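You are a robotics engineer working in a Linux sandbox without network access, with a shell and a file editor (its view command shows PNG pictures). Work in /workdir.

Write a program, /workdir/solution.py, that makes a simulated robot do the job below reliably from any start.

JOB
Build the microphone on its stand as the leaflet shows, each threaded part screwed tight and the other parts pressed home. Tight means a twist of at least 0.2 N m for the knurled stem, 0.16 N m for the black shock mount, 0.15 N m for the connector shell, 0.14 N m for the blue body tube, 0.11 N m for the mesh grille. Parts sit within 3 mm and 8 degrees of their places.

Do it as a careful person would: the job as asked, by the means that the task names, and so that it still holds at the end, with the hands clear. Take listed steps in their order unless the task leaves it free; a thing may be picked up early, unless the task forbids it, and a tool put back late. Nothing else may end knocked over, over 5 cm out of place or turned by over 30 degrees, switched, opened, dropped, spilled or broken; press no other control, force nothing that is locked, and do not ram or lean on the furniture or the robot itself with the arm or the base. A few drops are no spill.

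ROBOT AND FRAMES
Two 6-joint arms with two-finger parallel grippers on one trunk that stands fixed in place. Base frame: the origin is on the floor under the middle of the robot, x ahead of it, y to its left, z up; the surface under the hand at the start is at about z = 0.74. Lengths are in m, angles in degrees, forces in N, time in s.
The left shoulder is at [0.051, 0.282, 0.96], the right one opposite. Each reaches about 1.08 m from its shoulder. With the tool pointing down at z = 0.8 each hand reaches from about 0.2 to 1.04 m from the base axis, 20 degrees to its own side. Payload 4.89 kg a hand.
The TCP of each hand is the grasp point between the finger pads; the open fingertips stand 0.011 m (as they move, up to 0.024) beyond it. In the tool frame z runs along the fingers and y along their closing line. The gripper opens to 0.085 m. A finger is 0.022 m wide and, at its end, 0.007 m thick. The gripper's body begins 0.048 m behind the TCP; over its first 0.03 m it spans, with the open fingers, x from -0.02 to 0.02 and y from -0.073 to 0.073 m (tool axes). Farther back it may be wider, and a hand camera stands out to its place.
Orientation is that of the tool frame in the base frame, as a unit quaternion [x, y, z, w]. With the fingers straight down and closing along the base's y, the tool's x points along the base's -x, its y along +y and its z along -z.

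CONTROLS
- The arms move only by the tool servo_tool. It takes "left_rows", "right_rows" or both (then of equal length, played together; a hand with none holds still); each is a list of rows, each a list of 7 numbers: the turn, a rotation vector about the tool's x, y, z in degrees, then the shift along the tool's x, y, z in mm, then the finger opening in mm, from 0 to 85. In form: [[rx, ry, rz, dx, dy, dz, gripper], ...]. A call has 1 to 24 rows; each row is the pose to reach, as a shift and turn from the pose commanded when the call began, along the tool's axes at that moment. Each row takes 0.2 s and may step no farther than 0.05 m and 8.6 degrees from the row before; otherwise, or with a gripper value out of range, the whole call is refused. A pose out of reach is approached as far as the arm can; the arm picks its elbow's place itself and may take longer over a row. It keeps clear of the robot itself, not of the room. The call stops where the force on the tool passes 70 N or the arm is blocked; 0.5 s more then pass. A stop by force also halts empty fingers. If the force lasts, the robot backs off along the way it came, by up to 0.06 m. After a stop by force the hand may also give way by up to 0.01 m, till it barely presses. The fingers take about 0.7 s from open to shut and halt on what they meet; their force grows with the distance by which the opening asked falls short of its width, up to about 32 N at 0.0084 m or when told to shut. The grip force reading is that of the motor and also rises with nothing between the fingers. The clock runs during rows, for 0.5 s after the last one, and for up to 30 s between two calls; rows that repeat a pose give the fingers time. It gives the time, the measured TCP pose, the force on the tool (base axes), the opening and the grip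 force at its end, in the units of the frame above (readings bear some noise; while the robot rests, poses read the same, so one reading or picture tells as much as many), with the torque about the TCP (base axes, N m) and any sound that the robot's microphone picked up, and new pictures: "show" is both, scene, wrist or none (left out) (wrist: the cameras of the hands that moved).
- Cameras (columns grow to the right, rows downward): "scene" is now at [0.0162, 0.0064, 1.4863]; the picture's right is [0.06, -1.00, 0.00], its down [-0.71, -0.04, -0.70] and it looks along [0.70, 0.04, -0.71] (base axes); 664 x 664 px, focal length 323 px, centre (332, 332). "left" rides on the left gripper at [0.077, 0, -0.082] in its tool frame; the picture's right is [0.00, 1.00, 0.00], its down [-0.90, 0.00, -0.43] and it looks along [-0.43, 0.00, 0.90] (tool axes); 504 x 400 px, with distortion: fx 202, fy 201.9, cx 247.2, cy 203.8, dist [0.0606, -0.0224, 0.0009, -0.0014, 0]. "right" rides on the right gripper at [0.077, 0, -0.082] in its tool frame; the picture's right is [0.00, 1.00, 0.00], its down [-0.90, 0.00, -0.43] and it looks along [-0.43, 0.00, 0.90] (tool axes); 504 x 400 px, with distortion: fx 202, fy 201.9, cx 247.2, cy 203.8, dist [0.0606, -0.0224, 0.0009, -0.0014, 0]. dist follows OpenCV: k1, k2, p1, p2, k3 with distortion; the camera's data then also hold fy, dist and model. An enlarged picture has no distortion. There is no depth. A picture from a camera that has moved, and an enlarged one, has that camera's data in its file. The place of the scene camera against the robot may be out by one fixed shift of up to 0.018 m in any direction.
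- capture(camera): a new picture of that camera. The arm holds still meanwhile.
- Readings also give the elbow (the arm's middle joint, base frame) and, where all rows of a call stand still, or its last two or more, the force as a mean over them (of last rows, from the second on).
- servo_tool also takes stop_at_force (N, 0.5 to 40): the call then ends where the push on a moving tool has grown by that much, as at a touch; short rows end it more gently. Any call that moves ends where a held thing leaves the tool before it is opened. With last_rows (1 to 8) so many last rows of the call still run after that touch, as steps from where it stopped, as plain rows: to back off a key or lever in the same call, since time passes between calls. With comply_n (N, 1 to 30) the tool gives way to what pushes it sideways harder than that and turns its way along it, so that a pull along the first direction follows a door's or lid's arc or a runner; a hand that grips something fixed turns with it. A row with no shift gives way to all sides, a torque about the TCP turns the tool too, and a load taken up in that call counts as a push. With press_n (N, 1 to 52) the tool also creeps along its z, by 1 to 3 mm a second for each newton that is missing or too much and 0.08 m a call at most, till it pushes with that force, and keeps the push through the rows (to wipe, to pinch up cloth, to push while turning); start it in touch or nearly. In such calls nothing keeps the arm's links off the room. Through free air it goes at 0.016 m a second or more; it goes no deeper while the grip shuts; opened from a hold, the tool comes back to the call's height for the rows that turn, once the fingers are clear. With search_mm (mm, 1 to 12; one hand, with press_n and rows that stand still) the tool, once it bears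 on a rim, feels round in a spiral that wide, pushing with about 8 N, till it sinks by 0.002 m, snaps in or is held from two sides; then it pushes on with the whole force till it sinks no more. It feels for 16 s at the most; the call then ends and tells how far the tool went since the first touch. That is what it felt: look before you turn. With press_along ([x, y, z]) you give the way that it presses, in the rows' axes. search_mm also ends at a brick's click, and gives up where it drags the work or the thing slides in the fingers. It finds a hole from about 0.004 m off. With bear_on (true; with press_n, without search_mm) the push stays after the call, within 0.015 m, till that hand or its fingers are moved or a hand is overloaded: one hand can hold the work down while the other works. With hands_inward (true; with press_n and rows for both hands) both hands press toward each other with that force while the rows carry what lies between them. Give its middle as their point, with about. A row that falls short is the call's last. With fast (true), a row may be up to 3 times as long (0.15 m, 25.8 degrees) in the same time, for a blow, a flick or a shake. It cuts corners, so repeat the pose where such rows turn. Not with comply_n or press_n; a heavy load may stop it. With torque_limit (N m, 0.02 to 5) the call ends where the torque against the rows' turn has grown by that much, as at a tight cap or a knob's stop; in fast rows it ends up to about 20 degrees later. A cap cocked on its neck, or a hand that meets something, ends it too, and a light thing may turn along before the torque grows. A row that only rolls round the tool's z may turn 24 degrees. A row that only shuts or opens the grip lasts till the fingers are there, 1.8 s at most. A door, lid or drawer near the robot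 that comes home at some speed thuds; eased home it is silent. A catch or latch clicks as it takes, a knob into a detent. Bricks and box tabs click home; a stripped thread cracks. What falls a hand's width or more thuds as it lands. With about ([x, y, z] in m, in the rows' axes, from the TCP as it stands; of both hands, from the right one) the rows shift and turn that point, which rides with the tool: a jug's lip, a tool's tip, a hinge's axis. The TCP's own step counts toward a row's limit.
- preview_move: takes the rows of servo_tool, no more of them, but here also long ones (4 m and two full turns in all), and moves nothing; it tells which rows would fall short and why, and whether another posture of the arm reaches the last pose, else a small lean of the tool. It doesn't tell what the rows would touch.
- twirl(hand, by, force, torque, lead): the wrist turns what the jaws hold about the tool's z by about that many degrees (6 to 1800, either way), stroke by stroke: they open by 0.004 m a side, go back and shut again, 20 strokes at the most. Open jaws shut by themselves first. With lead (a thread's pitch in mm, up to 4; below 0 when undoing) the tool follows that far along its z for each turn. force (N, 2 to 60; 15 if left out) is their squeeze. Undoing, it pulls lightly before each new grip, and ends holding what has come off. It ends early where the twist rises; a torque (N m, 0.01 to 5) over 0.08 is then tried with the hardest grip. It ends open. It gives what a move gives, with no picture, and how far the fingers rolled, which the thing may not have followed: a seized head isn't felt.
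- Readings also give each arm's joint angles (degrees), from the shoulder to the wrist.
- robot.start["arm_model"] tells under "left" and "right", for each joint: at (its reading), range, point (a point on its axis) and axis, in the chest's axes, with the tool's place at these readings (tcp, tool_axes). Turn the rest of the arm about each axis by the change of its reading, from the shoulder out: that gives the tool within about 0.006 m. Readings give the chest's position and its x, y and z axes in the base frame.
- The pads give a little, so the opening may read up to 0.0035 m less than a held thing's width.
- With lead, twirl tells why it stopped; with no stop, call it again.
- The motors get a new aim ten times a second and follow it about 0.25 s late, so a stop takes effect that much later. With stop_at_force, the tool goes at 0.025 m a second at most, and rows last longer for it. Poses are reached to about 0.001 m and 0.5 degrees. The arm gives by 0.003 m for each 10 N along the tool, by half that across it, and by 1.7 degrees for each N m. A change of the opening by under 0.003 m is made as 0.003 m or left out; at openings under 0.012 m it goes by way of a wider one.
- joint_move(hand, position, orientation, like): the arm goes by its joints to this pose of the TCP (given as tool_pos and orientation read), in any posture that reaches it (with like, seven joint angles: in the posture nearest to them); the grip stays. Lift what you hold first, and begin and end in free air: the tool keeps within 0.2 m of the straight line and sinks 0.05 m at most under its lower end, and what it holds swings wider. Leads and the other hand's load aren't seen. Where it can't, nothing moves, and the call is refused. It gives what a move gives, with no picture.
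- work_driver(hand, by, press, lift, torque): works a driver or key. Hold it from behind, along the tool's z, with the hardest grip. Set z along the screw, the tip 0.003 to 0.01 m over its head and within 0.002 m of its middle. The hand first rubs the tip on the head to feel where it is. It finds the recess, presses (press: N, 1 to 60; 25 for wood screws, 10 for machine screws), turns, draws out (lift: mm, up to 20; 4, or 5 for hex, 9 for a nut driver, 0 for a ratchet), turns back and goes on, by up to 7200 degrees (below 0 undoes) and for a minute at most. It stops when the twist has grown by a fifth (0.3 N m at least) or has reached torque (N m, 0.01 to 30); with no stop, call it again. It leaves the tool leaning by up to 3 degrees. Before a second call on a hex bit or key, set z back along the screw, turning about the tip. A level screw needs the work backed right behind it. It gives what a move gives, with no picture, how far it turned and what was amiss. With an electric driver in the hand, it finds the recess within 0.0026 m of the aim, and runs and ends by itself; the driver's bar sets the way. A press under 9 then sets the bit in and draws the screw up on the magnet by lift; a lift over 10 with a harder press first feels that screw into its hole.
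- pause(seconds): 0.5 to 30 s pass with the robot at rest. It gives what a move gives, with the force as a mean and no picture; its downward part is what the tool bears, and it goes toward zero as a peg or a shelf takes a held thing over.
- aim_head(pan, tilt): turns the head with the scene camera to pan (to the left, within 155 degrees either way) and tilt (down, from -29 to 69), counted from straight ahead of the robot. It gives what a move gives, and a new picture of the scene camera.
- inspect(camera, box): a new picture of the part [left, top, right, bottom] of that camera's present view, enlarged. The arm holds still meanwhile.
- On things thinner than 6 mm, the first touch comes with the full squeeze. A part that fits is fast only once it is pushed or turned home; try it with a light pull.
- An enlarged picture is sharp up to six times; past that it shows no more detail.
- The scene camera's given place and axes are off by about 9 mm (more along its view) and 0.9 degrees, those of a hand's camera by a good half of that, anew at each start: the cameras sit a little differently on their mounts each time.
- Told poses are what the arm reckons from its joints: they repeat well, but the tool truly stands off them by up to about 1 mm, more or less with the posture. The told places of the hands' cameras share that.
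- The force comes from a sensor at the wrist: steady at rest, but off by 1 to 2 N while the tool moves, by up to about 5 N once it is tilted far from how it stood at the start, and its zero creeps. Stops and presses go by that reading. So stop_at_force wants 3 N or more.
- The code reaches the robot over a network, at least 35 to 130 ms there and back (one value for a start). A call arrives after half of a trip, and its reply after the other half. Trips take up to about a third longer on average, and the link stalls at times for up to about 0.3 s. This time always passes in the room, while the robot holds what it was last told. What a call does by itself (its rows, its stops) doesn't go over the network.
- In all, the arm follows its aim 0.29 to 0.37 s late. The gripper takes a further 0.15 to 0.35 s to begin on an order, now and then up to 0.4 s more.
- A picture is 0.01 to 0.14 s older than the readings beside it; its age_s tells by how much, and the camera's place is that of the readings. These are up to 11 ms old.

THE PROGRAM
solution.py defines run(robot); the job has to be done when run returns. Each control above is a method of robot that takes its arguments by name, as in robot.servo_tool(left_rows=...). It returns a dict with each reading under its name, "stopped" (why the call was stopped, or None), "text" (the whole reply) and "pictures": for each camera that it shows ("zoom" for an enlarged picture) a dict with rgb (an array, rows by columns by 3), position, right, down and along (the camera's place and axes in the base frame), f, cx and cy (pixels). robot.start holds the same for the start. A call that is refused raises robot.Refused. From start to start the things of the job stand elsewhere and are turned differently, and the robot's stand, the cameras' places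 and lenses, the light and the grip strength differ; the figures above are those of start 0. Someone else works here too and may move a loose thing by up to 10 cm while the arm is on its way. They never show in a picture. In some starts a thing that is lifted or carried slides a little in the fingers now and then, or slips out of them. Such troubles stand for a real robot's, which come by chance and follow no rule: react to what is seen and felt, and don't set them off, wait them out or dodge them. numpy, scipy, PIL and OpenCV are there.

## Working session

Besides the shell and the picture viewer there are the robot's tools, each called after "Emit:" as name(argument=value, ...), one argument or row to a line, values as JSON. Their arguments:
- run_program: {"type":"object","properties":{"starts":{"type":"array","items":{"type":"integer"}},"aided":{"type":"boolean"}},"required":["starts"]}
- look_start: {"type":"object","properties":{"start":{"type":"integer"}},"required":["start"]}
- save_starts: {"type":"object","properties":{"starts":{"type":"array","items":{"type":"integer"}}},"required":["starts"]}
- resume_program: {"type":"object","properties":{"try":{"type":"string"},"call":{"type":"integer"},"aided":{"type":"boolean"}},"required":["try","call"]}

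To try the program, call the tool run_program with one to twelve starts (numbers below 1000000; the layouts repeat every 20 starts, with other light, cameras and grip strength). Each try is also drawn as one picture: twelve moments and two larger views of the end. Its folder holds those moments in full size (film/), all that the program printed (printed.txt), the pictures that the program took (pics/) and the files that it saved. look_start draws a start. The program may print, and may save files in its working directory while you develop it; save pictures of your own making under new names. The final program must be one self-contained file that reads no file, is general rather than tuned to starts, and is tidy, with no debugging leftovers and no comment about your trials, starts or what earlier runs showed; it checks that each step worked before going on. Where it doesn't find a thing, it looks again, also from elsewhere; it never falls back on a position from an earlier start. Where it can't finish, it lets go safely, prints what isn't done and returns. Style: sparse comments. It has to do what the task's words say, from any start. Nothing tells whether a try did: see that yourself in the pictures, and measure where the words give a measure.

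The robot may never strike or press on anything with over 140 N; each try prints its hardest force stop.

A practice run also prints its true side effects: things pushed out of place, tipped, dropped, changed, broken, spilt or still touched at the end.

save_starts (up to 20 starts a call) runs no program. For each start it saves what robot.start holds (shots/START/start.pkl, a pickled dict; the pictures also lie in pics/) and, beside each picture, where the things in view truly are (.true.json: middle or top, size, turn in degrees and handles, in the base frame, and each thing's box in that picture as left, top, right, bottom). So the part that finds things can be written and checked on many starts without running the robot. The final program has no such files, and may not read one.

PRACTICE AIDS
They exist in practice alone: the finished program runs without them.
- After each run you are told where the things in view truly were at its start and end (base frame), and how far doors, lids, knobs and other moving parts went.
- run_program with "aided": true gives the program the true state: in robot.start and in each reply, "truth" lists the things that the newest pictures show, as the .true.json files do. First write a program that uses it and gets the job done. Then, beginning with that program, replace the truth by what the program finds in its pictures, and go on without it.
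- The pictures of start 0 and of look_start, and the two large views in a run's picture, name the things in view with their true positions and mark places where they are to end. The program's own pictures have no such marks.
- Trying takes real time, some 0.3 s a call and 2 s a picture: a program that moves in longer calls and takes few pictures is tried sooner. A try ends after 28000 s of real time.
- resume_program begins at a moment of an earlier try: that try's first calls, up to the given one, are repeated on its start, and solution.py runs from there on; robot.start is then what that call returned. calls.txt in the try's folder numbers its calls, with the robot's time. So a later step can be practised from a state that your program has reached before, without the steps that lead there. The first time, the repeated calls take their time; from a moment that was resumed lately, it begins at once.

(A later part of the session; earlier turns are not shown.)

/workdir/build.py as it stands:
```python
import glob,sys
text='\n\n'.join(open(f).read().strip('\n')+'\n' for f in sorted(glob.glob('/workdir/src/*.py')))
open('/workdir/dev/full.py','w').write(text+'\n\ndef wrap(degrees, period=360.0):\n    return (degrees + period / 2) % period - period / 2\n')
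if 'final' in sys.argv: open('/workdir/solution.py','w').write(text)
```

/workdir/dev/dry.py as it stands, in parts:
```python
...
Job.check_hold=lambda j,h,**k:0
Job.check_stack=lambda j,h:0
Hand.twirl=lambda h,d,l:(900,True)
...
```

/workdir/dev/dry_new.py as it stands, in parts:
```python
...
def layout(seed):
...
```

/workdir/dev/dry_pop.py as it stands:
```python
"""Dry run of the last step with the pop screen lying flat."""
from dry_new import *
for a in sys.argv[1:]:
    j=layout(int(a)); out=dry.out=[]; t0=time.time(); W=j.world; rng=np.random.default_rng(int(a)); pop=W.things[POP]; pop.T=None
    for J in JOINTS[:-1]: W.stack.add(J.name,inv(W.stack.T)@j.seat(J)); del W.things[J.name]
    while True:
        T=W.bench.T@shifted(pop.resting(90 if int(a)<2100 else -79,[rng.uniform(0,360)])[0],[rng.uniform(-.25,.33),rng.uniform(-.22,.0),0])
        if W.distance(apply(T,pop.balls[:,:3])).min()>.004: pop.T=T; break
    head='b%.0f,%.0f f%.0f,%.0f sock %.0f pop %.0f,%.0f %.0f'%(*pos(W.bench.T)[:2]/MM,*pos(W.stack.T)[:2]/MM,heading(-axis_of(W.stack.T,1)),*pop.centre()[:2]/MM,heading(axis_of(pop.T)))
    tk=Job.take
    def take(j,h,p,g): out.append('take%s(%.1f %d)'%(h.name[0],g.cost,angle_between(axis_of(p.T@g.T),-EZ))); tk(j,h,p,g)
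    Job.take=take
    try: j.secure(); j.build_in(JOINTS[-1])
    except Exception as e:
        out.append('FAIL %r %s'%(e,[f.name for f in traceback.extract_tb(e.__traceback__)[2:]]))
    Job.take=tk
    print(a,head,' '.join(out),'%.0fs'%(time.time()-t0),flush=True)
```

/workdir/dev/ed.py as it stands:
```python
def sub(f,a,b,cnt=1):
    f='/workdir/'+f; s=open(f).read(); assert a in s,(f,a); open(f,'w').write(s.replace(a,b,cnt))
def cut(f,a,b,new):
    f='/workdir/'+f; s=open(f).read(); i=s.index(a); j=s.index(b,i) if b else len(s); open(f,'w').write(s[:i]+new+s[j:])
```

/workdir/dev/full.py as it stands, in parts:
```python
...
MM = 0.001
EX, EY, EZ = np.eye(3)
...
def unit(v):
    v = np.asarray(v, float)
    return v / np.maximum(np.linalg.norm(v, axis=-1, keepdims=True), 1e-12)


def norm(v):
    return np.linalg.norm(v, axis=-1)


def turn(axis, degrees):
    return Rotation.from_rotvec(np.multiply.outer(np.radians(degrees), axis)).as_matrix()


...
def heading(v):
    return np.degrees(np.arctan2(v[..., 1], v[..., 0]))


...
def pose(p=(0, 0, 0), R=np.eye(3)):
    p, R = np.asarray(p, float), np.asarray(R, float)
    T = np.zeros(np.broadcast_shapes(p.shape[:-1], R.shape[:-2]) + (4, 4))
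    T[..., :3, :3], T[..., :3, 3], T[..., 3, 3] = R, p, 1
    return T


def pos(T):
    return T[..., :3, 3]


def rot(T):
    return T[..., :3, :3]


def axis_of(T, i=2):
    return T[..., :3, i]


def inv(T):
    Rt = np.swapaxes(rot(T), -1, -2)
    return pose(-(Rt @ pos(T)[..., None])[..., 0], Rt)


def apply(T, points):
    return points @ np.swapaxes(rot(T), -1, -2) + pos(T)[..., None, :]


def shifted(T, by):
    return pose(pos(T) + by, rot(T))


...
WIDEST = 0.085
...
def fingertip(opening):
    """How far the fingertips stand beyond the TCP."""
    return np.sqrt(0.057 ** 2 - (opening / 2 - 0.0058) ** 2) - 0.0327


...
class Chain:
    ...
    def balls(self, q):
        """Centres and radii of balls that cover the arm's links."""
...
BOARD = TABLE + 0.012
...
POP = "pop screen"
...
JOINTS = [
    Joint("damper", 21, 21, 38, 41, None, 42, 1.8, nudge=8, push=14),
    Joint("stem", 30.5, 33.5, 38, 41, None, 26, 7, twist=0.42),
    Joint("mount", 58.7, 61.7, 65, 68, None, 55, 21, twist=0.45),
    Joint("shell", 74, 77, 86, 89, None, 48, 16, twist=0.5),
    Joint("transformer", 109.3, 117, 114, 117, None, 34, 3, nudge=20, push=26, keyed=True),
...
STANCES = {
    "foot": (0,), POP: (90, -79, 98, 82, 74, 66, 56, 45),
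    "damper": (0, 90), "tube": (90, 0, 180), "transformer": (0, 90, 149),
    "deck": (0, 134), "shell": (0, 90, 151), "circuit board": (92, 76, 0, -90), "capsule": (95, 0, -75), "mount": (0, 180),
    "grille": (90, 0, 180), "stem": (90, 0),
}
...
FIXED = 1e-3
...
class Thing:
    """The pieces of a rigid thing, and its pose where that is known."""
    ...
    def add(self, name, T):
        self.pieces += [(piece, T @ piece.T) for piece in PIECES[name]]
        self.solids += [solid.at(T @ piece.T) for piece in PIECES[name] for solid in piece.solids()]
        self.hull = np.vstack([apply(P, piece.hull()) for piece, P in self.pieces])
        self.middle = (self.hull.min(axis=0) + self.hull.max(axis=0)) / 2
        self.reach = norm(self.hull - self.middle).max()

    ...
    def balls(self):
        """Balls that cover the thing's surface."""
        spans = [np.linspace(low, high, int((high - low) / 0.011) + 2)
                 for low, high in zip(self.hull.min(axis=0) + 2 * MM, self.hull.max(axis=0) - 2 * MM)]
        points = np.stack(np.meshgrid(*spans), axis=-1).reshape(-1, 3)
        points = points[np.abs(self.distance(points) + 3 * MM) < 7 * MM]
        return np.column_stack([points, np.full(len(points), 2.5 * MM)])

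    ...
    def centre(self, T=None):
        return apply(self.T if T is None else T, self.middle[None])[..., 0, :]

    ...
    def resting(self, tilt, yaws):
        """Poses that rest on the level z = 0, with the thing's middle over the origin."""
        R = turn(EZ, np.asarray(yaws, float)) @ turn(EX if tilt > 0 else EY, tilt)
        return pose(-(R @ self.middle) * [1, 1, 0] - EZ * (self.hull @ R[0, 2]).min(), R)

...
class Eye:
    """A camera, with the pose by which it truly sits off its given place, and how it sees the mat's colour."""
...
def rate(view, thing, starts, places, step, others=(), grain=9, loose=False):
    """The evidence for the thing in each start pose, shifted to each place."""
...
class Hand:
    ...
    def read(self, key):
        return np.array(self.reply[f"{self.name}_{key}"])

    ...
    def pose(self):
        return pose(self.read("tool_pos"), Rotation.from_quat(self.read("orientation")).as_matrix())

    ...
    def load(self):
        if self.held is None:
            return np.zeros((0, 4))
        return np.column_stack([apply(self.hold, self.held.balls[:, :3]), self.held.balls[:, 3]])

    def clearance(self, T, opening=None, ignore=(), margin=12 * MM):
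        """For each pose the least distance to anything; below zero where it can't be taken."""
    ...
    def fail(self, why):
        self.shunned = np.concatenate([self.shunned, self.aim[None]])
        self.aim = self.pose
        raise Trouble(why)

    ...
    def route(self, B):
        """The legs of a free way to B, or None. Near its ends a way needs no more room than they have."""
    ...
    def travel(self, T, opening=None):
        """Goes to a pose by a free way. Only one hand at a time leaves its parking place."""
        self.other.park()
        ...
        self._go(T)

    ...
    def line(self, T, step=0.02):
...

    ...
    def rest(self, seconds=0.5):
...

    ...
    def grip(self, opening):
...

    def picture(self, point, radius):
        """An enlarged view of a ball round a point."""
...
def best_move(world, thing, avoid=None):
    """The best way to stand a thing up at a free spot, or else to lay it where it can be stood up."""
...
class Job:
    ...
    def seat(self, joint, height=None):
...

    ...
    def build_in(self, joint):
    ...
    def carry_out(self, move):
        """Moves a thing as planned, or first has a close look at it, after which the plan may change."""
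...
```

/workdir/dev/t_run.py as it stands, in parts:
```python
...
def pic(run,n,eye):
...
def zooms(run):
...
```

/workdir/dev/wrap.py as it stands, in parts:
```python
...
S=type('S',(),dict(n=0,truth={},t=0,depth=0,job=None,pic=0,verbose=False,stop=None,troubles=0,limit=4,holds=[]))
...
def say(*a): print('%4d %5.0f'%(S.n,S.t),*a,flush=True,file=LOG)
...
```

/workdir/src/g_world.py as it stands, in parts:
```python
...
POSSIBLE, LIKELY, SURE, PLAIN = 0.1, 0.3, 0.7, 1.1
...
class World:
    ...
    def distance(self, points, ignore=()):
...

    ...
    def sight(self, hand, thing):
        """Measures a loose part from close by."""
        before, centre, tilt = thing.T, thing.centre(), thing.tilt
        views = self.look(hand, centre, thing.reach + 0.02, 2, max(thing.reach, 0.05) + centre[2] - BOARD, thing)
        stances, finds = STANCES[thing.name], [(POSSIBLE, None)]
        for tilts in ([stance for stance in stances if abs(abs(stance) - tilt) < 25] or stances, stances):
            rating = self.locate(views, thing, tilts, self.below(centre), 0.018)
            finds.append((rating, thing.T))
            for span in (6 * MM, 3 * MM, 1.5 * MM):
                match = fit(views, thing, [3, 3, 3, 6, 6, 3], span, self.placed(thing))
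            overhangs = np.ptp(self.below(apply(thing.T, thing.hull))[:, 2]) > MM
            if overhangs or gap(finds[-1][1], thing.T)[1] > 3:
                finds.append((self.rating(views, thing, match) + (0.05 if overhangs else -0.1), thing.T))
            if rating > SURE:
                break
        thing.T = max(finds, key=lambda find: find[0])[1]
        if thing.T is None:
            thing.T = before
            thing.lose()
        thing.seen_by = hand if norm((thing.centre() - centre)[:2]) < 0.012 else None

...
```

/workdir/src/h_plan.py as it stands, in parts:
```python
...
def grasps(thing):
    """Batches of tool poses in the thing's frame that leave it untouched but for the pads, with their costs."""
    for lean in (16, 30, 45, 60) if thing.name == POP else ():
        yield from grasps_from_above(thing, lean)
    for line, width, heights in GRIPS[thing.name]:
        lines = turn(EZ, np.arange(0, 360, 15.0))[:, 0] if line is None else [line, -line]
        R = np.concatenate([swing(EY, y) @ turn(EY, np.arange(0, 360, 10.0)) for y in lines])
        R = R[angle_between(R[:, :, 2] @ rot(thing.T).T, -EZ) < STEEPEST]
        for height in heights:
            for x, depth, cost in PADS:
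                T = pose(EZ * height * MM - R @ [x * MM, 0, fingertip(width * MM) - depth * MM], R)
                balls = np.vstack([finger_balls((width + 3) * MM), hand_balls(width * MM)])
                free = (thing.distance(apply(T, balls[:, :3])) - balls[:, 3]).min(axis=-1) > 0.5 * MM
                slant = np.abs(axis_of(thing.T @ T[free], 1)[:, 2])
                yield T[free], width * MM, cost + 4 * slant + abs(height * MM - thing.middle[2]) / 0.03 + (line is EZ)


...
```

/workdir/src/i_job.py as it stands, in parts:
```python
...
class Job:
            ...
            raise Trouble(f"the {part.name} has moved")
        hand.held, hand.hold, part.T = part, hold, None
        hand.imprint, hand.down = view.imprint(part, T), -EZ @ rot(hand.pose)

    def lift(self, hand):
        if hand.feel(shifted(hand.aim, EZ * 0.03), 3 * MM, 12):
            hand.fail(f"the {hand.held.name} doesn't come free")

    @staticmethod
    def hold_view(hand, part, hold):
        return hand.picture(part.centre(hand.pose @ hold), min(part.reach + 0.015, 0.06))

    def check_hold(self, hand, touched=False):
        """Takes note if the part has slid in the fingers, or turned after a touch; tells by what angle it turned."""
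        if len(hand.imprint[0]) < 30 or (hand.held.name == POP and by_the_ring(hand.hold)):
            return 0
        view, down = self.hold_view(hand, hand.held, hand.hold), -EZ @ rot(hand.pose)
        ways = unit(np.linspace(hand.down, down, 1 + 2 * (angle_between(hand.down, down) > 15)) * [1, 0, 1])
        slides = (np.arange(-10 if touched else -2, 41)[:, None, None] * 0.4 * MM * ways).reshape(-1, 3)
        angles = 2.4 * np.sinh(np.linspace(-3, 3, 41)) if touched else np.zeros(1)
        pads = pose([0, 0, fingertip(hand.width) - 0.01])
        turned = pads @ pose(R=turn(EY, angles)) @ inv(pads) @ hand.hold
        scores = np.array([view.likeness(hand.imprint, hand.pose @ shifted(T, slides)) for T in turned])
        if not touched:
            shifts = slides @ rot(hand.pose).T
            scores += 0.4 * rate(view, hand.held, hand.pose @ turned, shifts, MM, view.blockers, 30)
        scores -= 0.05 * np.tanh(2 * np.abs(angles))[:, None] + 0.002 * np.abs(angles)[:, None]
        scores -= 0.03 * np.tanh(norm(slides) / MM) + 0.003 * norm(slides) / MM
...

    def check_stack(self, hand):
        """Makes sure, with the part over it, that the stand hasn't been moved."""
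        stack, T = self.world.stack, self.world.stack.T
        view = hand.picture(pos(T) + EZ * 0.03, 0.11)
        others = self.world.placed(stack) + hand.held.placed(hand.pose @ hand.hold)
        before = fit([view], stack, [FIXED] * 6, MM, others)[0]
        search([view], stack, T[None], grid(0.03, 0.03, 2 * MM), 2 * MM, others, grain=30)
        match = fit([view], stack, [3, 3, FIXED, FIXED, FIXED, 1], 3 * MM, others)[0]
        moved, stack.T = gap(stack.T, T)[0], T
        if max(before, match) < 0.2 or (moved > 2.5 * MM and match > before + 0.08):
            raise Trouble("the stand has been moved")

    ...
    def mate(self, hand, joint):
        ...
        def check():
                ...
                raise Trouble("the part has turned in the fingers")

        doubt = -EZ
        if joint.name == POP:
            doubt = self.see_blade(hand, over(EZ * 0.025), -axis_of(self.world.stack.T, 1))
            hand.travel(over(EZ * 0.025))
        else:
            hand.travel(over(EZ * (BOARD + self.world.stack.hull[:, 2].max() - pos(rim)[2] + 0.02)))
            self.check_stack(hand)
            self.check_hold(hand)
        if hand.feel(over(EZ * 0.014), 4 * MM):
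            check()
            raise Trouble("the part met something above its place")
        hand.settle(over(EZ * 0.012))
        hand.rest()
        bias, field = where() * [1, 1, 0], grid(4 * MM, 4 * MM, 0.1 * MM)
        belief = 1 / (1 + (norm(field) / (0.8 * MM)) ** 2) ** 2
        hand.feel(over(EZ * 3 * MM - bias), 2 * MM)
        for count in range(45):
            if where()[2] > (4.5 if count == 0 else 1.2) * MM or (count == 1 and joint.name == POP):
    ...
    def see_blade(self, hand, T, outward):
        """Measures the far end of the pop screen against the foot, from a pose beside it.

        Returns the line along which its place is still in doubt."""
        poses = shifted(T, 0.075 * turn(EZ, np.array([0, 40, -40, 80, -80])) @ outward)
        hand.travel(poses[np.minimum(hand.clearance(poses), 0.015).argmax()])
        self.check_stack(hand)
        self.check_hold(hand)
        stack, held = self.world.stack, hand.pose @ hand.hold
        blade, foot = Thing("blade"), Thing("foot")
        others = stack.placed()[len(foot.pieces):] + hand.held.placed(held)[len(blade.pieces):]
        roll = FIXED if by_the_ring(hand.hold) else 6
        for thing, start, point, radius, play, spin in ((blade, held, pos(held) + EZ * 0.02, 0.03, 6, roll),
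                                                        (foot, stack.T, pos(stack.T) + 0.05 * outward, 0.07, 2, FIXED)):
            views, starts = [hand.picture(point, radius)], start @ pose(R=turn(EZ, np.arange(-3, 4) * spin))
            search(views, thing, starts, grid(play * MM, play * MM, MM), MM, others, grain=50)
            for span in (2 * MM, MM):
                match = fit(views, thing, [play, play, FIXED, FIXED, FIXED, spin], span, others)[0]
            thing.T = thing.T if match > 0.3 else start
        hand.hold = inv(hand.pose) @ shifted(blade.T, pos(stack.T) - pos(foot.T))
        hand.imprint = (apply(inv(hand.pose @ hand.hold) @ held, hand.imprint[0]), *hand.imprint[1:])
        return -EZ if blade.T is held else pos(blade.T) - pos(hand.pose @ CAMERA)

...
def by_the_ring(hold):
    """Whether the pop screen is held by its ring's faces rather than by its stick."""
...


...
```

View /tmp/m.png

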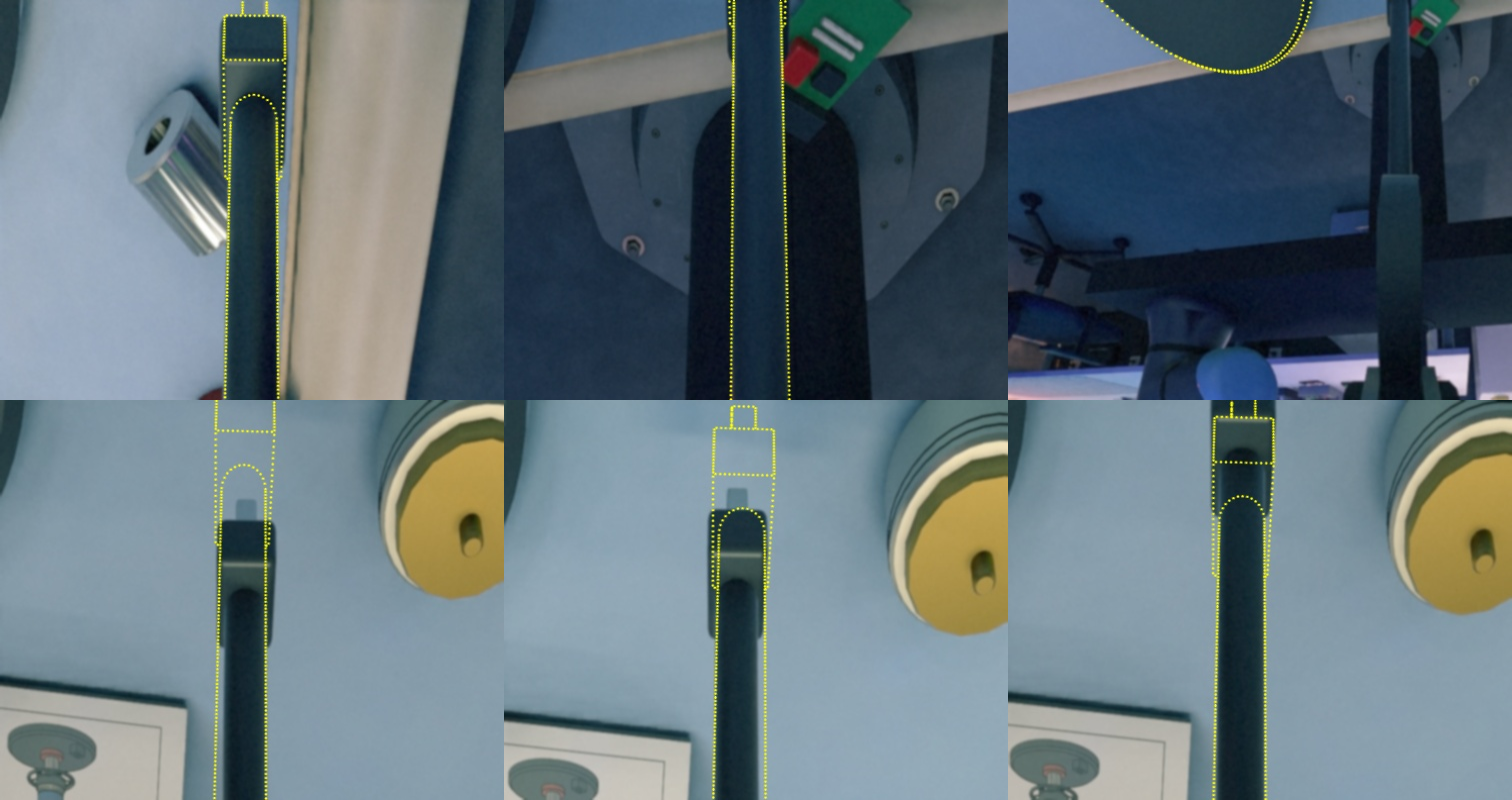

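```bash
cd /workdir/dev; python - <<'EOF'
from ed import *
sub('src/h_plan.py','(16, 30, 45, 60)','(16, 26, 35, 75)')
sub('src/g_world.py','''            if rating > SURE:
                break
        thing.T = max''','''            if rating > PLAIN:
                break
        thing.T = max''')
sub('src/i_job.py','''        self.check_stack(hand)
        self.check_hold(hand)
        stack, held = self.world.stack, hand.pose @ hand.hold
''','''        self.check_stack(hand, 5 * MM)
        self.check_swing(hand) if by_the_ring(hand.hold) else self.check_hold(hand)
        stack, held = self.world.stack, hand.pose @ hand.hold
''')
sub('src/i_job.py','''    def check_stack(self, hand):
''','''    @staticmethod
    def check_swing(hand):
        """Takes note if the pop screen, held by its ring, has swung round the closing line."""
        held, pads = hand.pose @ hand.hold, hand.pose @ pose([0, 0, fingertip(hand.width) - 0.017])
        view, angles = hand.picture(pos(held) + EZ * 0.02, 0.05), np.arange(-8, 8.1, 0.2)
        poses, shifts = pads @ pose(R=turn(EY, angles)) @ inv(pads) @ held, np.outer(np.arange(-4, 5) * MM, axis_of(held, 1))
        scores = rate(view, Thing("blade"), poses, shifts, MM, grain=50).max(axis=1)
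        if scores.max() > scores[np.abs(angles) < 1.1].max() + 0.05:
            hand.hold = inv(hand.pose) @ poses[scores.argmax()]

    def check_stack(self, hand, tolerance=2.5 * MM):
''')
sub('src/i_job.py','(moved > 2.5 * MM and match','(moved > tolerance and match')
sub('src/i_job.py','outward, 0.07, 2, FIXED)','outward, 0.07, 4, FIXED)')
EOF
cd ..; python build.py; cd dev; cat > t_swing.py <<'EOF'
from t_run import *
import re
np.set_printoptions(precision=2,suppress=True,linewidth=200)
for run in sys.argv[1:]:
    try: H=pickle.load(open(f'/workdir/runs/{run}/holds.pkl','rb'))
    except Exception: continue
    Z=zooms(run)
    for m in re.finditer(r' *(\d+) +\d+    blade m(.*)',open(f'/workdir/runs/{run}/log.txt').read()):
        n=int(m[1]); h=[h for h in H if h['n']<=n and h['name']==POP][-1]
        if not by_the_ring(h['hold']) or n not in Z: continue
        e=Eye(); e.fix,e.mat=h['fix'],h['mat']; view=pic(run,Z[n],e); tool=h['tool']
        held,pads=tool@h['hold'],tool@pose([0,0,fingertip(h['width'])-.017]); angles=np.arange(-8,8.1,.2)
        poses,shifts=pads@pose(R=turn(EY,angles))@inv(pads)@held,np.outer(np.arange(-4,5)*MM,axis_of(held,1))
        s=rate(view,Thing('blade'),poses,shifts,MM,grain=50).max(axis=1); near=np.abs(angles)<1.1
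        print(run,n,m[2],'best %.1f %.3f near %.3f far %.3f'%(angles[s.argmax()],s.max(),s[near].max(),s[np.abs(angles)>1.9].max()))
EOF
OMP_NUM_THREADS=1 python t_swing.py $(cd ../runs; ls -d 06[0-9]_*)
```

```text
060_start312 1094 [0.59] best 0.2 0.460 near 0.460 far 0.344
060_start314 1032 [0.55] best 0.0 0.382 near 0.382 far 0.269
060_start316 1067 [0.56] best -0.2 0.548 near 0.548 far 0.397
060_start317 1060 [0.67] best 0.2 0.464 near 0.464 far 0.340
061_start320 1107 [0.52] best 0.0 0.379 near 0.379 far 0.264
061_start321 1045 [0.55] best -0.4 0.520 near 0.520 far 0.405
061_start324 1073 [0.52] best -0.2 0.458 near 0.458 far 0.358
062_start318 1042 [0.53] best -0.4 0.440 near 0.440 far 0.399
062_start319 981 [0.58] best 0.4 0.483 near 0.483 far 0.366
062_start328 1223 [0.54] best -0.2 0.409 near 0.409 far 0.302
062_start330 1052 [0.58] best -0.6 0.409 near 0.409 far 0.370
062_start338 1038 [0.54] best -0.2 0.463 near 0.463 far 0.311
065_start345 1085 [0.54] best 0.2 0.484 near 0.484 far 0.368
065_start349 1040 [0.55] best 0.2 0.482 near 0.482 far 0.395
065_start362 1084 [0.62] best 0.2 0.450 near 0.450 far 0.341
065_start365 1065 [0.53] best 0.2 0.433 near 0.433 far 0.316
065_start382 1074 [0.61] best 0.2 0.457 near 0.457 far 0.372
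067_start424 154 [0.49] best 0.6 0.452 near 0.452 far 0.350
069_start501 122 [0.59] best -0.4 0.537 near 0.537 far 0.467
069_start503 120 [0.84] best -4.0 0.540 near 0.532 far 0.540
069_start505 124 [0.8] best -1.6 0.492 near 0.487 far 0.489
069_start519 120 [0.24] best -7.4 0.420 near 0.108 far 0.420
069_start519 162 [0.28] best -5.0 0.407 near 0.143 far 0.407
069_start519 287 [0.58] best -2.8 0.346 near 0.346 far 0.346
```

```bash
cd /workdir/dev; cat > t_swing.py <<'EOF'
from t_run import *
import re
np.set_printoptions(precision=2,suppress=True,linewidth=200)
for run in sys.argv[1:]:
    try: H=pickle.load(open(f'/workdir/runs/{run}/holds.pkl','rb'))
    except Exception: continue
    Z=zooms(run)
    for m in re.finditer(r' *(\d+) +\d+    blade m(.*)',open(f'/workdir/runs/{run}/log.txt').read()):
        n=int(m[1]); h=[h for h in H if h['n']<=n and h['name']==POP][-1]; t=[h for h in H if h['n']<=n and h['name']==POP and h['kind']=='take'][-1]
        if not by_the_ring(h['hold']) or n not in Z: continue
        e=Eye(); e.fix,e.mat=h['fix'],h['mat']; view=pic(run,Z[n],e); tool=h['tool']; down=-EZ@rot(t['tool'])
        held=tool@h['hold']; way=rot(tool)@unit(down*[1,0,1]); d=np.arange(-4,41)
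        starts=shifted(held,np.outer(np.arange(-3,4)*MM,axis_of(held,1)))
        s=rate(view,Thing('blade'),starts,np.outer(d*MM,way),MM,grain=50).max(axis=0); near=d<5
        print(run,n,m[2],'best %.1f %.3f near %.3f far %.3f'%(d[s.argmax()],s.max(),s[near].max(),s[d>9].max()),way,'true-est',h['truth'] and (np.array(h['truth']['centre'])-Thing(POP).centre(held))/MM)
EOF
OMP_NUM_THREADS=1 python t_swing.py $(cd ../runs; ls -d 06[5-9]_*)
```

```text
065_start345 1085 [0.54] best 2.0 0.502 near 0.502 far 0.469 [ 0.    0.01 -1.  ] true-est [ 0.9  -0.6  -0.32]
065_start349 1040 [0.55] best 3.0 0.490 near 0.490 far 0.442 [ 0.    0.01 -1.  ] true-est [ 0.1  0.4 -0.7]
065_start362 1084 [0.62] best 3.0 0.459 near 0.459 far 0.418 [ 0.    0.01 -1.  ] true-est [-0.56  0.4   0.5 ]
065_start365 1065 [0.53] best 4.0 0.446 near 0.446 far 0.415 [ 0. -0. -1.] true-est [ 0.39  0.6  -0.38]
065_start382 1074 [0.61] best 1.0 0.474 near 0.474 far 0.448 [ 0.01  0.   -1.  ] true-est [-0.84  0.2  -0.36]
067_start424 154 [0.49] best 7.0 0.442 near 0.426 far 0.427 [ 0.   -0.01 -1.  ] true-est [ 0.28 -1.75  0.65]
069_start501 122 [0.59] best 2.0 0.535 near 0.535 far 0.431 [ 0.01  0.98 -0.19] true-est [ 0.8   4.23 -5.38]
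069_start503 120 [0.84] best -1.0 0.527 near 0.527 far 0.511 [-0.97  0.16 -0.19] true-est [-1.65 -1.21 -0.8 ]
069_start505 124 [0.8] best 2.0 0.479 near 0.479 far 0.425 [ 0.03  0.98 -0.2 ] true-est [-1.4   1.61  0.26]
069_start519 120 [0.24] best 35.0 0.452 near 0.103 far 0.452 [ 0.97  0.11 -0.19] true-est [30.45  3.13  0.13]
069_start519 162 [0.28] best 22.0 0.415 near 0.151 far 0.415 [ 0.98  0.1  -0.2 ] true-est [ 30.92   1.99 -16.76]
069_start519 287 [0.58] best 10.0 0.373 near 0.353 far 0.373 [ 0.98  0.11 -0.19] true-est [ 18.23  -0.16 -22.88]
```

```bash
cd /workdir/dev; python - <<'EOF'
from ed import *
cut('src/i_job.py','''    @staticmethod
    def check_swing(hand):''','    def check_stack(','''    @staticmethod
    def check_ring(hand):
        """Takes note if the pop screen's ring has slid far through the fingers, which shows only at the blade."""
        held = hand.pose @ hand.hold
        starts = shifted(held, np.outer(np.arange(-3, 4) * MM, axis_of(held, 1)))
        slides = np.outer(np.arange(-4, 41) * MM, rot(hand.pose) @ hand.down)
        scores = rate(hand.picture(pos(held) + EZ * 0.02, 0.05), Thing("blade"), starts, slides, MM, grain=50).max(axis=0)
        if scores.max() > scores[norm(slides) < 5 * MM].max() + 0.1:
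            hand.hold = inv(hand.pose) @ shifted(held, slides[scores.argmax()])

''')
sub('src/i_job.py','''        self.check_swing(hand) if by_the_ring(hand.hold) else self.check_hold(hand)
''','''        check = self.check_ring if by_the_ring(hand.hold) else self.check_hold
        check(hand)
''')
EOF
cd ..; python build.py; cd dev; export OMP_NUM_THREADS=1; (timeout 280 python dry_pop.py $(seq 2100 2115) > /tmp/p1.txt 2>&1 &) ; timeout 280 python dry_pop.py $(seq 2116 2131) > /tmp/p2.txt 2>&1; sleep 5; cat /tmp/p1.txt /tmp/p2.txt | cut -c1-200
```

```text
2100 b852,-38 f704,-3 sock -176 pop 672,-328 -166 taker(1.7 44) FAIL TypeError('<lambda>() takes 2 positional arguments but 3 were given') ['mate', 'see_blade'] 3s
2101 b542,-55 f363,-52 sock 4 pop 348,111 52 takel(1.6 44) FAIL TypeError('<lambda>() takes 2 positional arguments but 3 were given') ['mate', 'see_blade'] 3s
2102 b549,-5 f372,-56 sock 85 pop 489,-132 -128 pop ~r(3.8 3>3 w11) taker(0.1 3) taker(1.7 44) FAIL TypeError('<lambda>() takes 2 positional arguments but 3 were given') ['mate', 'see_blade'] 5s
2103 b742,-44 f588,-60 sock -171 pop 669,5 -78 taker(1.7 44) FAIL TypeError('<lambda>() takes 2 positional arguments but 3 were given') ['mate', 'see_blade'] 6s
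2104 b652,56 f502,96 sock -2 pop 569,18 -161 takel(1.6 44) FAIL TypeError('<lambda>() takes 2 positional arguments but 3 were given') ['mate', 'see_blade'] 5s
2105 b568,2 f405,30 sock 71 pop 418,143 152 pop ~l(3.8 3>3 w11) takel(0.0 3) takel(1.8 44) FAIL TypeError('<lambda>() takes 2 positional arguments but 3 were given') ['mate', 'see_blade'] 5s
2106 b612,-11 f476,67 sock 115 pop 425,242 -28 takel(1.7 44) FAIL TypeError('<lambda>() takes 2 positional arguments but 3 were given') ['mate', 'see_blade'] 2s
2107 b582,28 f430,-36 sock -113 pop 471,175 -143 takel(1.6 44) FAIL TypeError('<lambda>() takes 2 positional arguments but 3 were given') ['mate', 'see_blade'] 6s
2108 b793,-11 f633,4 sock -124 pop 679,-209 -108 taker(1.8 44) FAIL TypeError('<lambda>() takes 2 positional arguments but 3 were given') ['mate', 'see_blade'] 3s
2109 b566,-102 f381,-72 sock 123 pop 416,-205 -169 FAIL Trouble('no hand can get at the pop screen') ['prepare', 'next_move'] 0s
2110 b611,-162 f541,-91 sock -122 pop 567,-439 -109 taker(1.8 44) FAIL TypeError('<lambda>() takes 2 positional arguments but 3 were given') ['mate', 'see_blade'] 3s
2111 b654,-93 f584,-71 sock -44 pop 512,-148 -29 taker(4.7 44) FAIL TypeError('<lambda>() takes 2 positional arguments but 3 were given') ['mate', 'see_blade'] 3s
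2112 b811,-14 f686,25 sock 36 pop 595,-235 117 taker(1.7 44) FAIL TypeError('<lambda>() takes 2 positional arguments but 3 were given') ['mate', 'see_blade'] 6s
2113 b602,-0 f432,-27 sock -125 pop 537,-224 -4 pop ~r(3.8 3>3 w11) taker(0.2 3) taker(1.7 44) FAIL TypeError('<lambda>() takes 2 positional arguments but 3 were given') ['mate', 'see_blade'] 4s
2114 b587,-120 f523,-169 sock -126 pop 437,25 14 pop ~l(3.7 3>3 w11) takel(0.1 3) takel(1.8 44) FAIL TypeError('<lambda>() takes 2 positional arguments but 3 were given') ['mate', 'see_blade'] 6s
2115 b611,-135 f419,-127 sock 25 pop 606,-166 -109 taker(1.6 44) FAIL TypeError('<lambda>() takes 2 positional arguments but 3 were given') ['mate', 'see_blade'] 3s
2116 b547,24 f420,6 sock 109 pop 439,237 19 takel(1.7 44) FAIL TypeError('<lambda>() takes 2 positional arguments but 3 were given') ['mate', 'see_blade'] 2s
2117 b722,-84 f578,-12 sock 126 pop 518,-371 -137 taker(2.3 63) FAIL TypeError('<lambda>() takes 2 positional arguments but 3 were given') ['mate', 'see_blade'] 3s
2118 b755,-140 f705,-106 sock 19 pop 645,-456 -136 taker(1.7 44) FAIL TypeError('<lambda>() takes 2 positional arguments but 3 were given') ['mate', 'see_blade'] 10s
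2119 b543,-144 f465,-92 sock 22 pop 498,-437 -104 taker(1.6 44) FAIL TypeError('<lambda>() takes 2 positional arguments but 3 were given') ['mate', 'see_blade'] 3s
2120 b531,20 f420,-43 sock -5 pop 399,57 -173 pop ~l(3.9 3>3 w11) takel(0.2 3) takel(1.8 44) FAIL TypeError('<lambda>() takes 2 positional arguments but 3 were given') ['mate', 'see_blade'] 5s
2121 b616,-162 f517,-138 sock 118 pop 529,-392 -47 taker(1.7 44) FAIL TypeError('<lambda>() takes 2 positional arguments but 3 were given') ['mate', 'see_blade'] 5s
2122 b651,-138 f592,-125 sock 141 pop 467,-152 -37 taker(1.7 44) FAIL TypeError('<lambda>() takes 2 positional arguments but 3 were given') ['mate', 'see_blade'] 3s
2123 b566,29 f500,16 sock 103 pop 484,-177 31 pop ~r(3.8 3>3 w11) taker(0.1 3) taker(1.8 44) FAIL TypeError('<lambda>() takes 2 positional arguments but 3 were given') ['mate', 'see_blade'] 7s
2124 b528,-38 f338,-100 sock 142 pop 491,198 -123 pop ~l(3.9 3>3 w11) takel(0.2 3) takel(1.8 44) FAIL TypeError('<lambda>() takes 2 positional arguments but 3 were given') ['mate', 'see_blade'] 4s
2125 b824,-1 f718,70 sock -26 pop 618,-208 -5 pop ~r(4.0 3>3 w11) taker(0.2 3) taker(1.7 44) FAIL TypeError('<lambda>() takes 2 positional arguments but 3 were given') ['mate', 'see_blade'] 5s
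2126 b600,-125 f458,-89 sock -43 pop 457,-307 -6 pop ~r(3.9 3>3 w11) taker(0.2 3) taker(1.7 44) FAIL TypeError('<lambda>() takes 2 positional arguments but 3 were given') ['mate', 'see_blade'] 3s
2127 b817,-57 f656,-9 sock -25 pop 724,-303 87 pop ~r(3.9 3>3 w11) taker(0.1 3) taker(1.7 44) FAIL TypeError('<lambda>() takes 2 positional arguments but 3 were given') ['mate', 'see_blade'] 3s
2128 b671,-66 f539,-72 sock -12 pop 582,-177 3 pop ~r(3.9 3>3 w11) taker(0.1 3) taker(1.7 44) FAIL TypeError('<lambda>() takes 2 positional arguments but 3 were given') ['mate', 'see_blade'] 5s
2129 b686,-156 f502,-236 sock -47 pop 468,-62 32 taker(1.7 44) FAIL TypeError('<lambda>() takes 2 positional arguments but 3 were given') ['mate', 'see_blade'] 5s
2130 b706,-38 f654,-25 sock 32 pop 488,104 67 takel(1.6 44) FAIL TypeError('<lambda>() takes 2 positional arguments but 3 were given') ['mate', 'see_blade'] 3s
2131 b677,-55 f564,-83 sock -75 pop 648,-64 105 taker(1.8 44) FAIL TypeError('<lambda>() takes 2 positional arguments but 3 were given') ['mate', 'see_blade'] 5s
```

```bash
cd /workdir/dev; sed -i 's/^Job.check_stack=lambda j,h:0/Job.check_stack=lambda j,h,t=0:0\nJob.check_ring=lambda j,h:0/' dry.py; cat dry_new.py | head -40; cat > dry_plate.py <<'EOF'
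"""Dry run with the next part lying on the foot's plate."""
from dry_new import *
for a in sys.argv[1:]:
    j=layout(int(a)); out=dry.out=[]; t0=time.time(); W=j.world; rng=np.random.default_rng(int(a)); k=int(a)%10; J=JOINTS[k]; th=W.things[J.name]; th.T=None
    for Q in JOINTS[:k]: W.stack.add(Q.name,inv(W.stack.T)@j.seat(Q)); del W.things[Q.name]
    for _ in range(3000):
        tilt=rng.choice(STANCES[J.name]); 
        if J.name=='mount': tilt=0
        T=shifted(th.resting(tilt,[rng.uniform(0,360)])[0],pos(W.stack.T)+turn(EZ,rng.uniform(0,360))@[rng.uniform(.03,.072),0,.021])
        P=apply(T,th.balls[:,:3])
        if W.distance(P[P[:,2]>BOARD+.026]).min()>.002: th.T=T; break
    head='%s %d r%.0f bearing %.0f x%.0f'%(J.name,tilt,norm((th.centre()-pos(W.stack.T))[:2])/MM,heading(th.centre()-pos(W.stack.T)),pos(W.stack.T)[0]/MM)
    try: j.build_in(J); out.append('OK')
    except Exception as e:
        out.append('FAIL %r %s'%(e,[f.name for f in traceback.extract_tb(e.__traceback__)[2:]]))
    print(a,head,' '.join(out),'%.0fs'%(time.time()-t0),flush=True)
EOF
export OMP_NUM_THREADS=1; (timeout 400 python dry_plate.py $(seq 3000 3019) > /tmp/p1.txt 2>&1 &) ; timeout 400 python dry_plate.py $(seq 3020 3039) > /tmp/p2.txt 2>&1; sleep 5; cat /tmp/p1.txt /tmp/p2.txt | cut -c1-220
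```

```text
"""Dry run of the planner on random layouts."""
import dry,full,sys,time,traceback
from dry import *
LEFT=('damper','transformer','shell','mount','stem')
def layout(seed):
    j=build(seed%20); W=j.world; rng=np.random.default_rng(seed)
    W.bench.T=pose([rng.choice([rng.uniform(.52,.72),rng.uniform(.52,.87)]),rng.uniform(-.165,.06),BOARD],turn(EZ,-90+rng.uniform(-4,4))); B=W.bench.T
    for th in W.things.values(): th.T=None
    W.things[POP].T=W.holder()
    W.stack.T=B@pose([rng.uniform(-.08,.07),rng.uniform(-.2,-.04),0],turn(EZ,rng.uniform(0,360)))
    for k in rng.permutation([k for k in W.things if k not in('foot',POP)]):
        th=W.things[k]
        while True:
            x=rng.uniform(-.37,.09 if k in('damper','stem') else -.01 if k=='transformer' else -.06 if k=='shell' else -.18) if k in LEFT else rng.uniform(.1 if k!='circuit board' else .01,.385)
            y=max(rng.uniform(-.3,.06),rng.uniform(-.26,-.24) if k!='mount' else -.235)
            T=B@shifted(th.resting(STANCES[k][0],[rng.uniform(0,360)])[0],[x,y,0]); P=apply(T,th.balls[:,:3])
            if W.distance(P).min()>rng.choice([.012,.025]): th.T=T; break
    return j
if __name__=='__main__':
  for a in sys.argv[1:]:
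    j=layout(int(a)); out=dry.out=[]; t0=time.time(); W=j.world
    head='b%.0f,%.0f f%.0f,%.0f'%(*pos(W.bench.T)[:2]/MM,*pos(W.stack.T)[:2]/MM)
    try:
        for joint in JOINTS: j.secure(); j.build_in(joint)
    except Exception as e:
        out.append('FAIL %s: %r %s'%(joint.name,e,[f.name for f in traceback.extract_tb(e.__traceback__)[2:]]))
    print(a,head,' '.join(out),'%.0fs'%(time.time()-t0),flush=True)
3000 damper 0 r56 bearing 62 x507 OK 1s
3001 stem 0 r50 bearing -114 x577 OK 1s
3002 mount 0 r68 bearing 149 x619 OK 1s
3003 shell 151 r59 bearing -153 x723 shel~r(5.6 30>30 w48) shel^l(2.2 40>49 w48) OK 11s
3004 transformer 0 r55 bearing 168 x809 tran~l(1.5 9>10 w34) OK 5s
3005 circuit board -90 r56 bearing -64 x473 circ~l(8.4 40>50 w49) circ^r(3.4 41>50 w30) OK 13s
3006 tube 180 r54 bearing -156 x419 deck~r(1.2 0>0 w22) FAIL Trouble('no hand can get at the tube') ['prepare', 'next_move'] 99s
3007 deck 134 r58 bearing -26 x726 gril^r(2.7 30>59 w50) gril~r(0.7 0>0 w50) FAIL Trouble('no hand can get at the deck') ['prepare', 'next_move'] 49s
3008 capsule -75 r62 bearing 122 x735 caps^l(2.2 34>40 w10) OK 4s
3009 grille 90 r69 bearing -75 x442 gril~r(5.6 19>19 w71) gril^l(2.2 40>49 w50) OK 37s
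3010 damper 90 r34 bearing 173 x375 damp^r(4.0 49>40 w42) OK 4s
3011 stem 0 r53 bearing 54 x533 OK 1s
3012 mount 0 r66 bearing 153 x414 OK 1s
3013 shell 0 r45 bearing 98 x509 shel~r(1.9 0>0 w48) OK 4s
3014 transformer 0 r72 bearing 135 x474 tran~l(1.3 0>0 w34) OK 4s
3015 circuit board 0 r70 bearing 115 x346 OK 1s
3016 tube 180 r66 bearing -168 x474 FAIL Trouble('no hand can get at the tube') ['prepare', 'next_move'] 28s
3017 deck 0 r46 bearing -35 x447 FAIL Trouble('no hand can get at the deck') ['prepare', 'next_move'] 4s
3018 capsule 0 r36 bearing 158 x584 FAIL Trouble('no hand can get at the capsule') ['prepare', 'next_move'] 3s
3019 grille 90 r68 bearing -57 x676 gril~r(5.7 20>20 w71) gril^r(2.3 39>50 w50) OK 15s
3020 damper 90 r31 bearing 146 x524 damp^r(3.9 49>40 w42) OK 6s
3021 stem 0 r43 bearing 168 x376 OK 1s
3022 mount 0 r70 bearing -3 x506 OK 1s
3023 shell 0 r62 bearing -45 x449 OK 1s
3024 transformer 0 r38 bearing -39 x586 tube^r(2.9 40>49 w47) FAIL Trouble('no hand can get at the transformer') ['prepare', 'next_move'] 32s
3025 circuit board -90 r43 bearing -53 x529 pop ~r(5.9 34>44 w11) circ^r(3.7 40>49 w2) OK 39s
3026 tube 180 r54 bearing 53 x555 tube~l(7.2 30>61 w47) tube^l(2.3 39>50 w47) OK 27s
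3027 deck 0 r56 bearing 16 x463 FAIL Trouble('no hand can get at the deck') ['prepare', 'next_move'] 5s
3028 capsule 95 r45 bearing -93 x393 gril^r(4.1 29>60 w50) FAIL Trouble('no hand can get at the capsule') ['prepare', 'next_move'] 33s
3029 grille 90 r72 bearing 30 x541 gril~l(4.9 20>20 w50) gril^l(2.3 39>50 w50) OK 41s
3030 damper 90 r65 bearing 128 x569 damp^l(3.8 49>40 w42) OK 5s
3031 stem 90 r49 bearing -109 x465 stem^r(2.7 39>50 w26) OK 7s
3032 mount 0 r71 bearing 50 x496 OK 1s
3033 shell 0 r46 bearing -79 x561 shel~r(1.5 9>9 w48) OK 3s
3034 transformer 0 r59 bearing -38 x588 tran~r(1.5 9>9 w34) OK 4s
3035 circuit board 92 r50 bearing -107 x481 circ~r(8.2 47>47 w30) circ^r(3.3 41>50 w30) OK 10s
3036 tube 180 r62 bearing -130 x553 tube~l(6.8 39>50 w47) tube^l(2.3 39>50 w47) OK 43s
3037 deck 0 r45 bearing -83 x619 gril^r(2.5 40>49 w50) FAIL Trouble('no hand can get at the deck') ['prepare', 'next_move'] 46s
3038 capsule 0 r33 bearing -127 x434 FAIL Trouble('no hand can get at the capsule') ['prepare', 'next_move'] 3s
3039 grille 180 r71 bearing 33 x756 FAIL Trouble('no hand can get at the grille') ['prepare', 'next_move'] 13s
```

```bash
cd /workdir/dev; cat > t_plate_run.py <<'EOF'
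"""Real job up to the tube, with three parts dropped on the foot's plate, and the pop screen laid on edge."""
from wrap import *
from wrap import run as wrapped
_mate,_build=Job.mate,Job.build_in
def mate(j,hand,joint):
    if joint.name in S.plate:
        S.plate.remove(joint.name); w=j.world; part=hand.held
        for k in range(400):
            R=turn(EZ,S.rng.uniform(0,360))@turn(EX,S.rng.choice([0,35]))
            goal=pose(pos(w.stack.T)+turn(EZ,S.rng.uniform(0,360))@[.062,0,.05+k*.0003],R); T=goal@inv(hand.hold)
            if hand.clearance(T[None],min(hand.width+.012,WIDEST))[0]>.004 and hand.route(T): break
        hand.travel(T); say('DROP',part.name,'at',apply(inv(w.bench.T),pos(goal)[None])[0]/MM); hand.grip(hand.width+.01); hand.rest(1)
        part.hint,hand.held=pos(hand.aim),None; S.troubles=0; S.cpu=time.process_time()+260; hand.fail('dropped')
    return _mate(j,hand,joint)
def build_in(j,joint):
    part=j.world.things[joint.name]
    if joint.name==POP and not hasattr(S,'laid'):
        S.laid=1; S.troubles=2; S.cpu=time.process_time()+150
        while part.tilt<20: j.carry_out(best_move(j.world,part))
    return _build(j,joint)
def run(robot):
    names=[J.name for J in JOINTS[:7]]; S.plate=list(S.rng.choice(names,3,replace=False))
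    Job.mate,Job.build_in=mate,build_in
    wrapped(robot,only=names+[POP])
EOF
cd ..; cat > solution.py <<'EOF'
import sys; sys.path.insert(0,'/workdir/dev')
from t_plate_run import run
EOF
cd /tmp/x_start501; python -c "
import sys; sys.path.insert(0,'/workdir/dev')
import t_plate_run"; pgrep -f dry_
```

```text
(no output)
```

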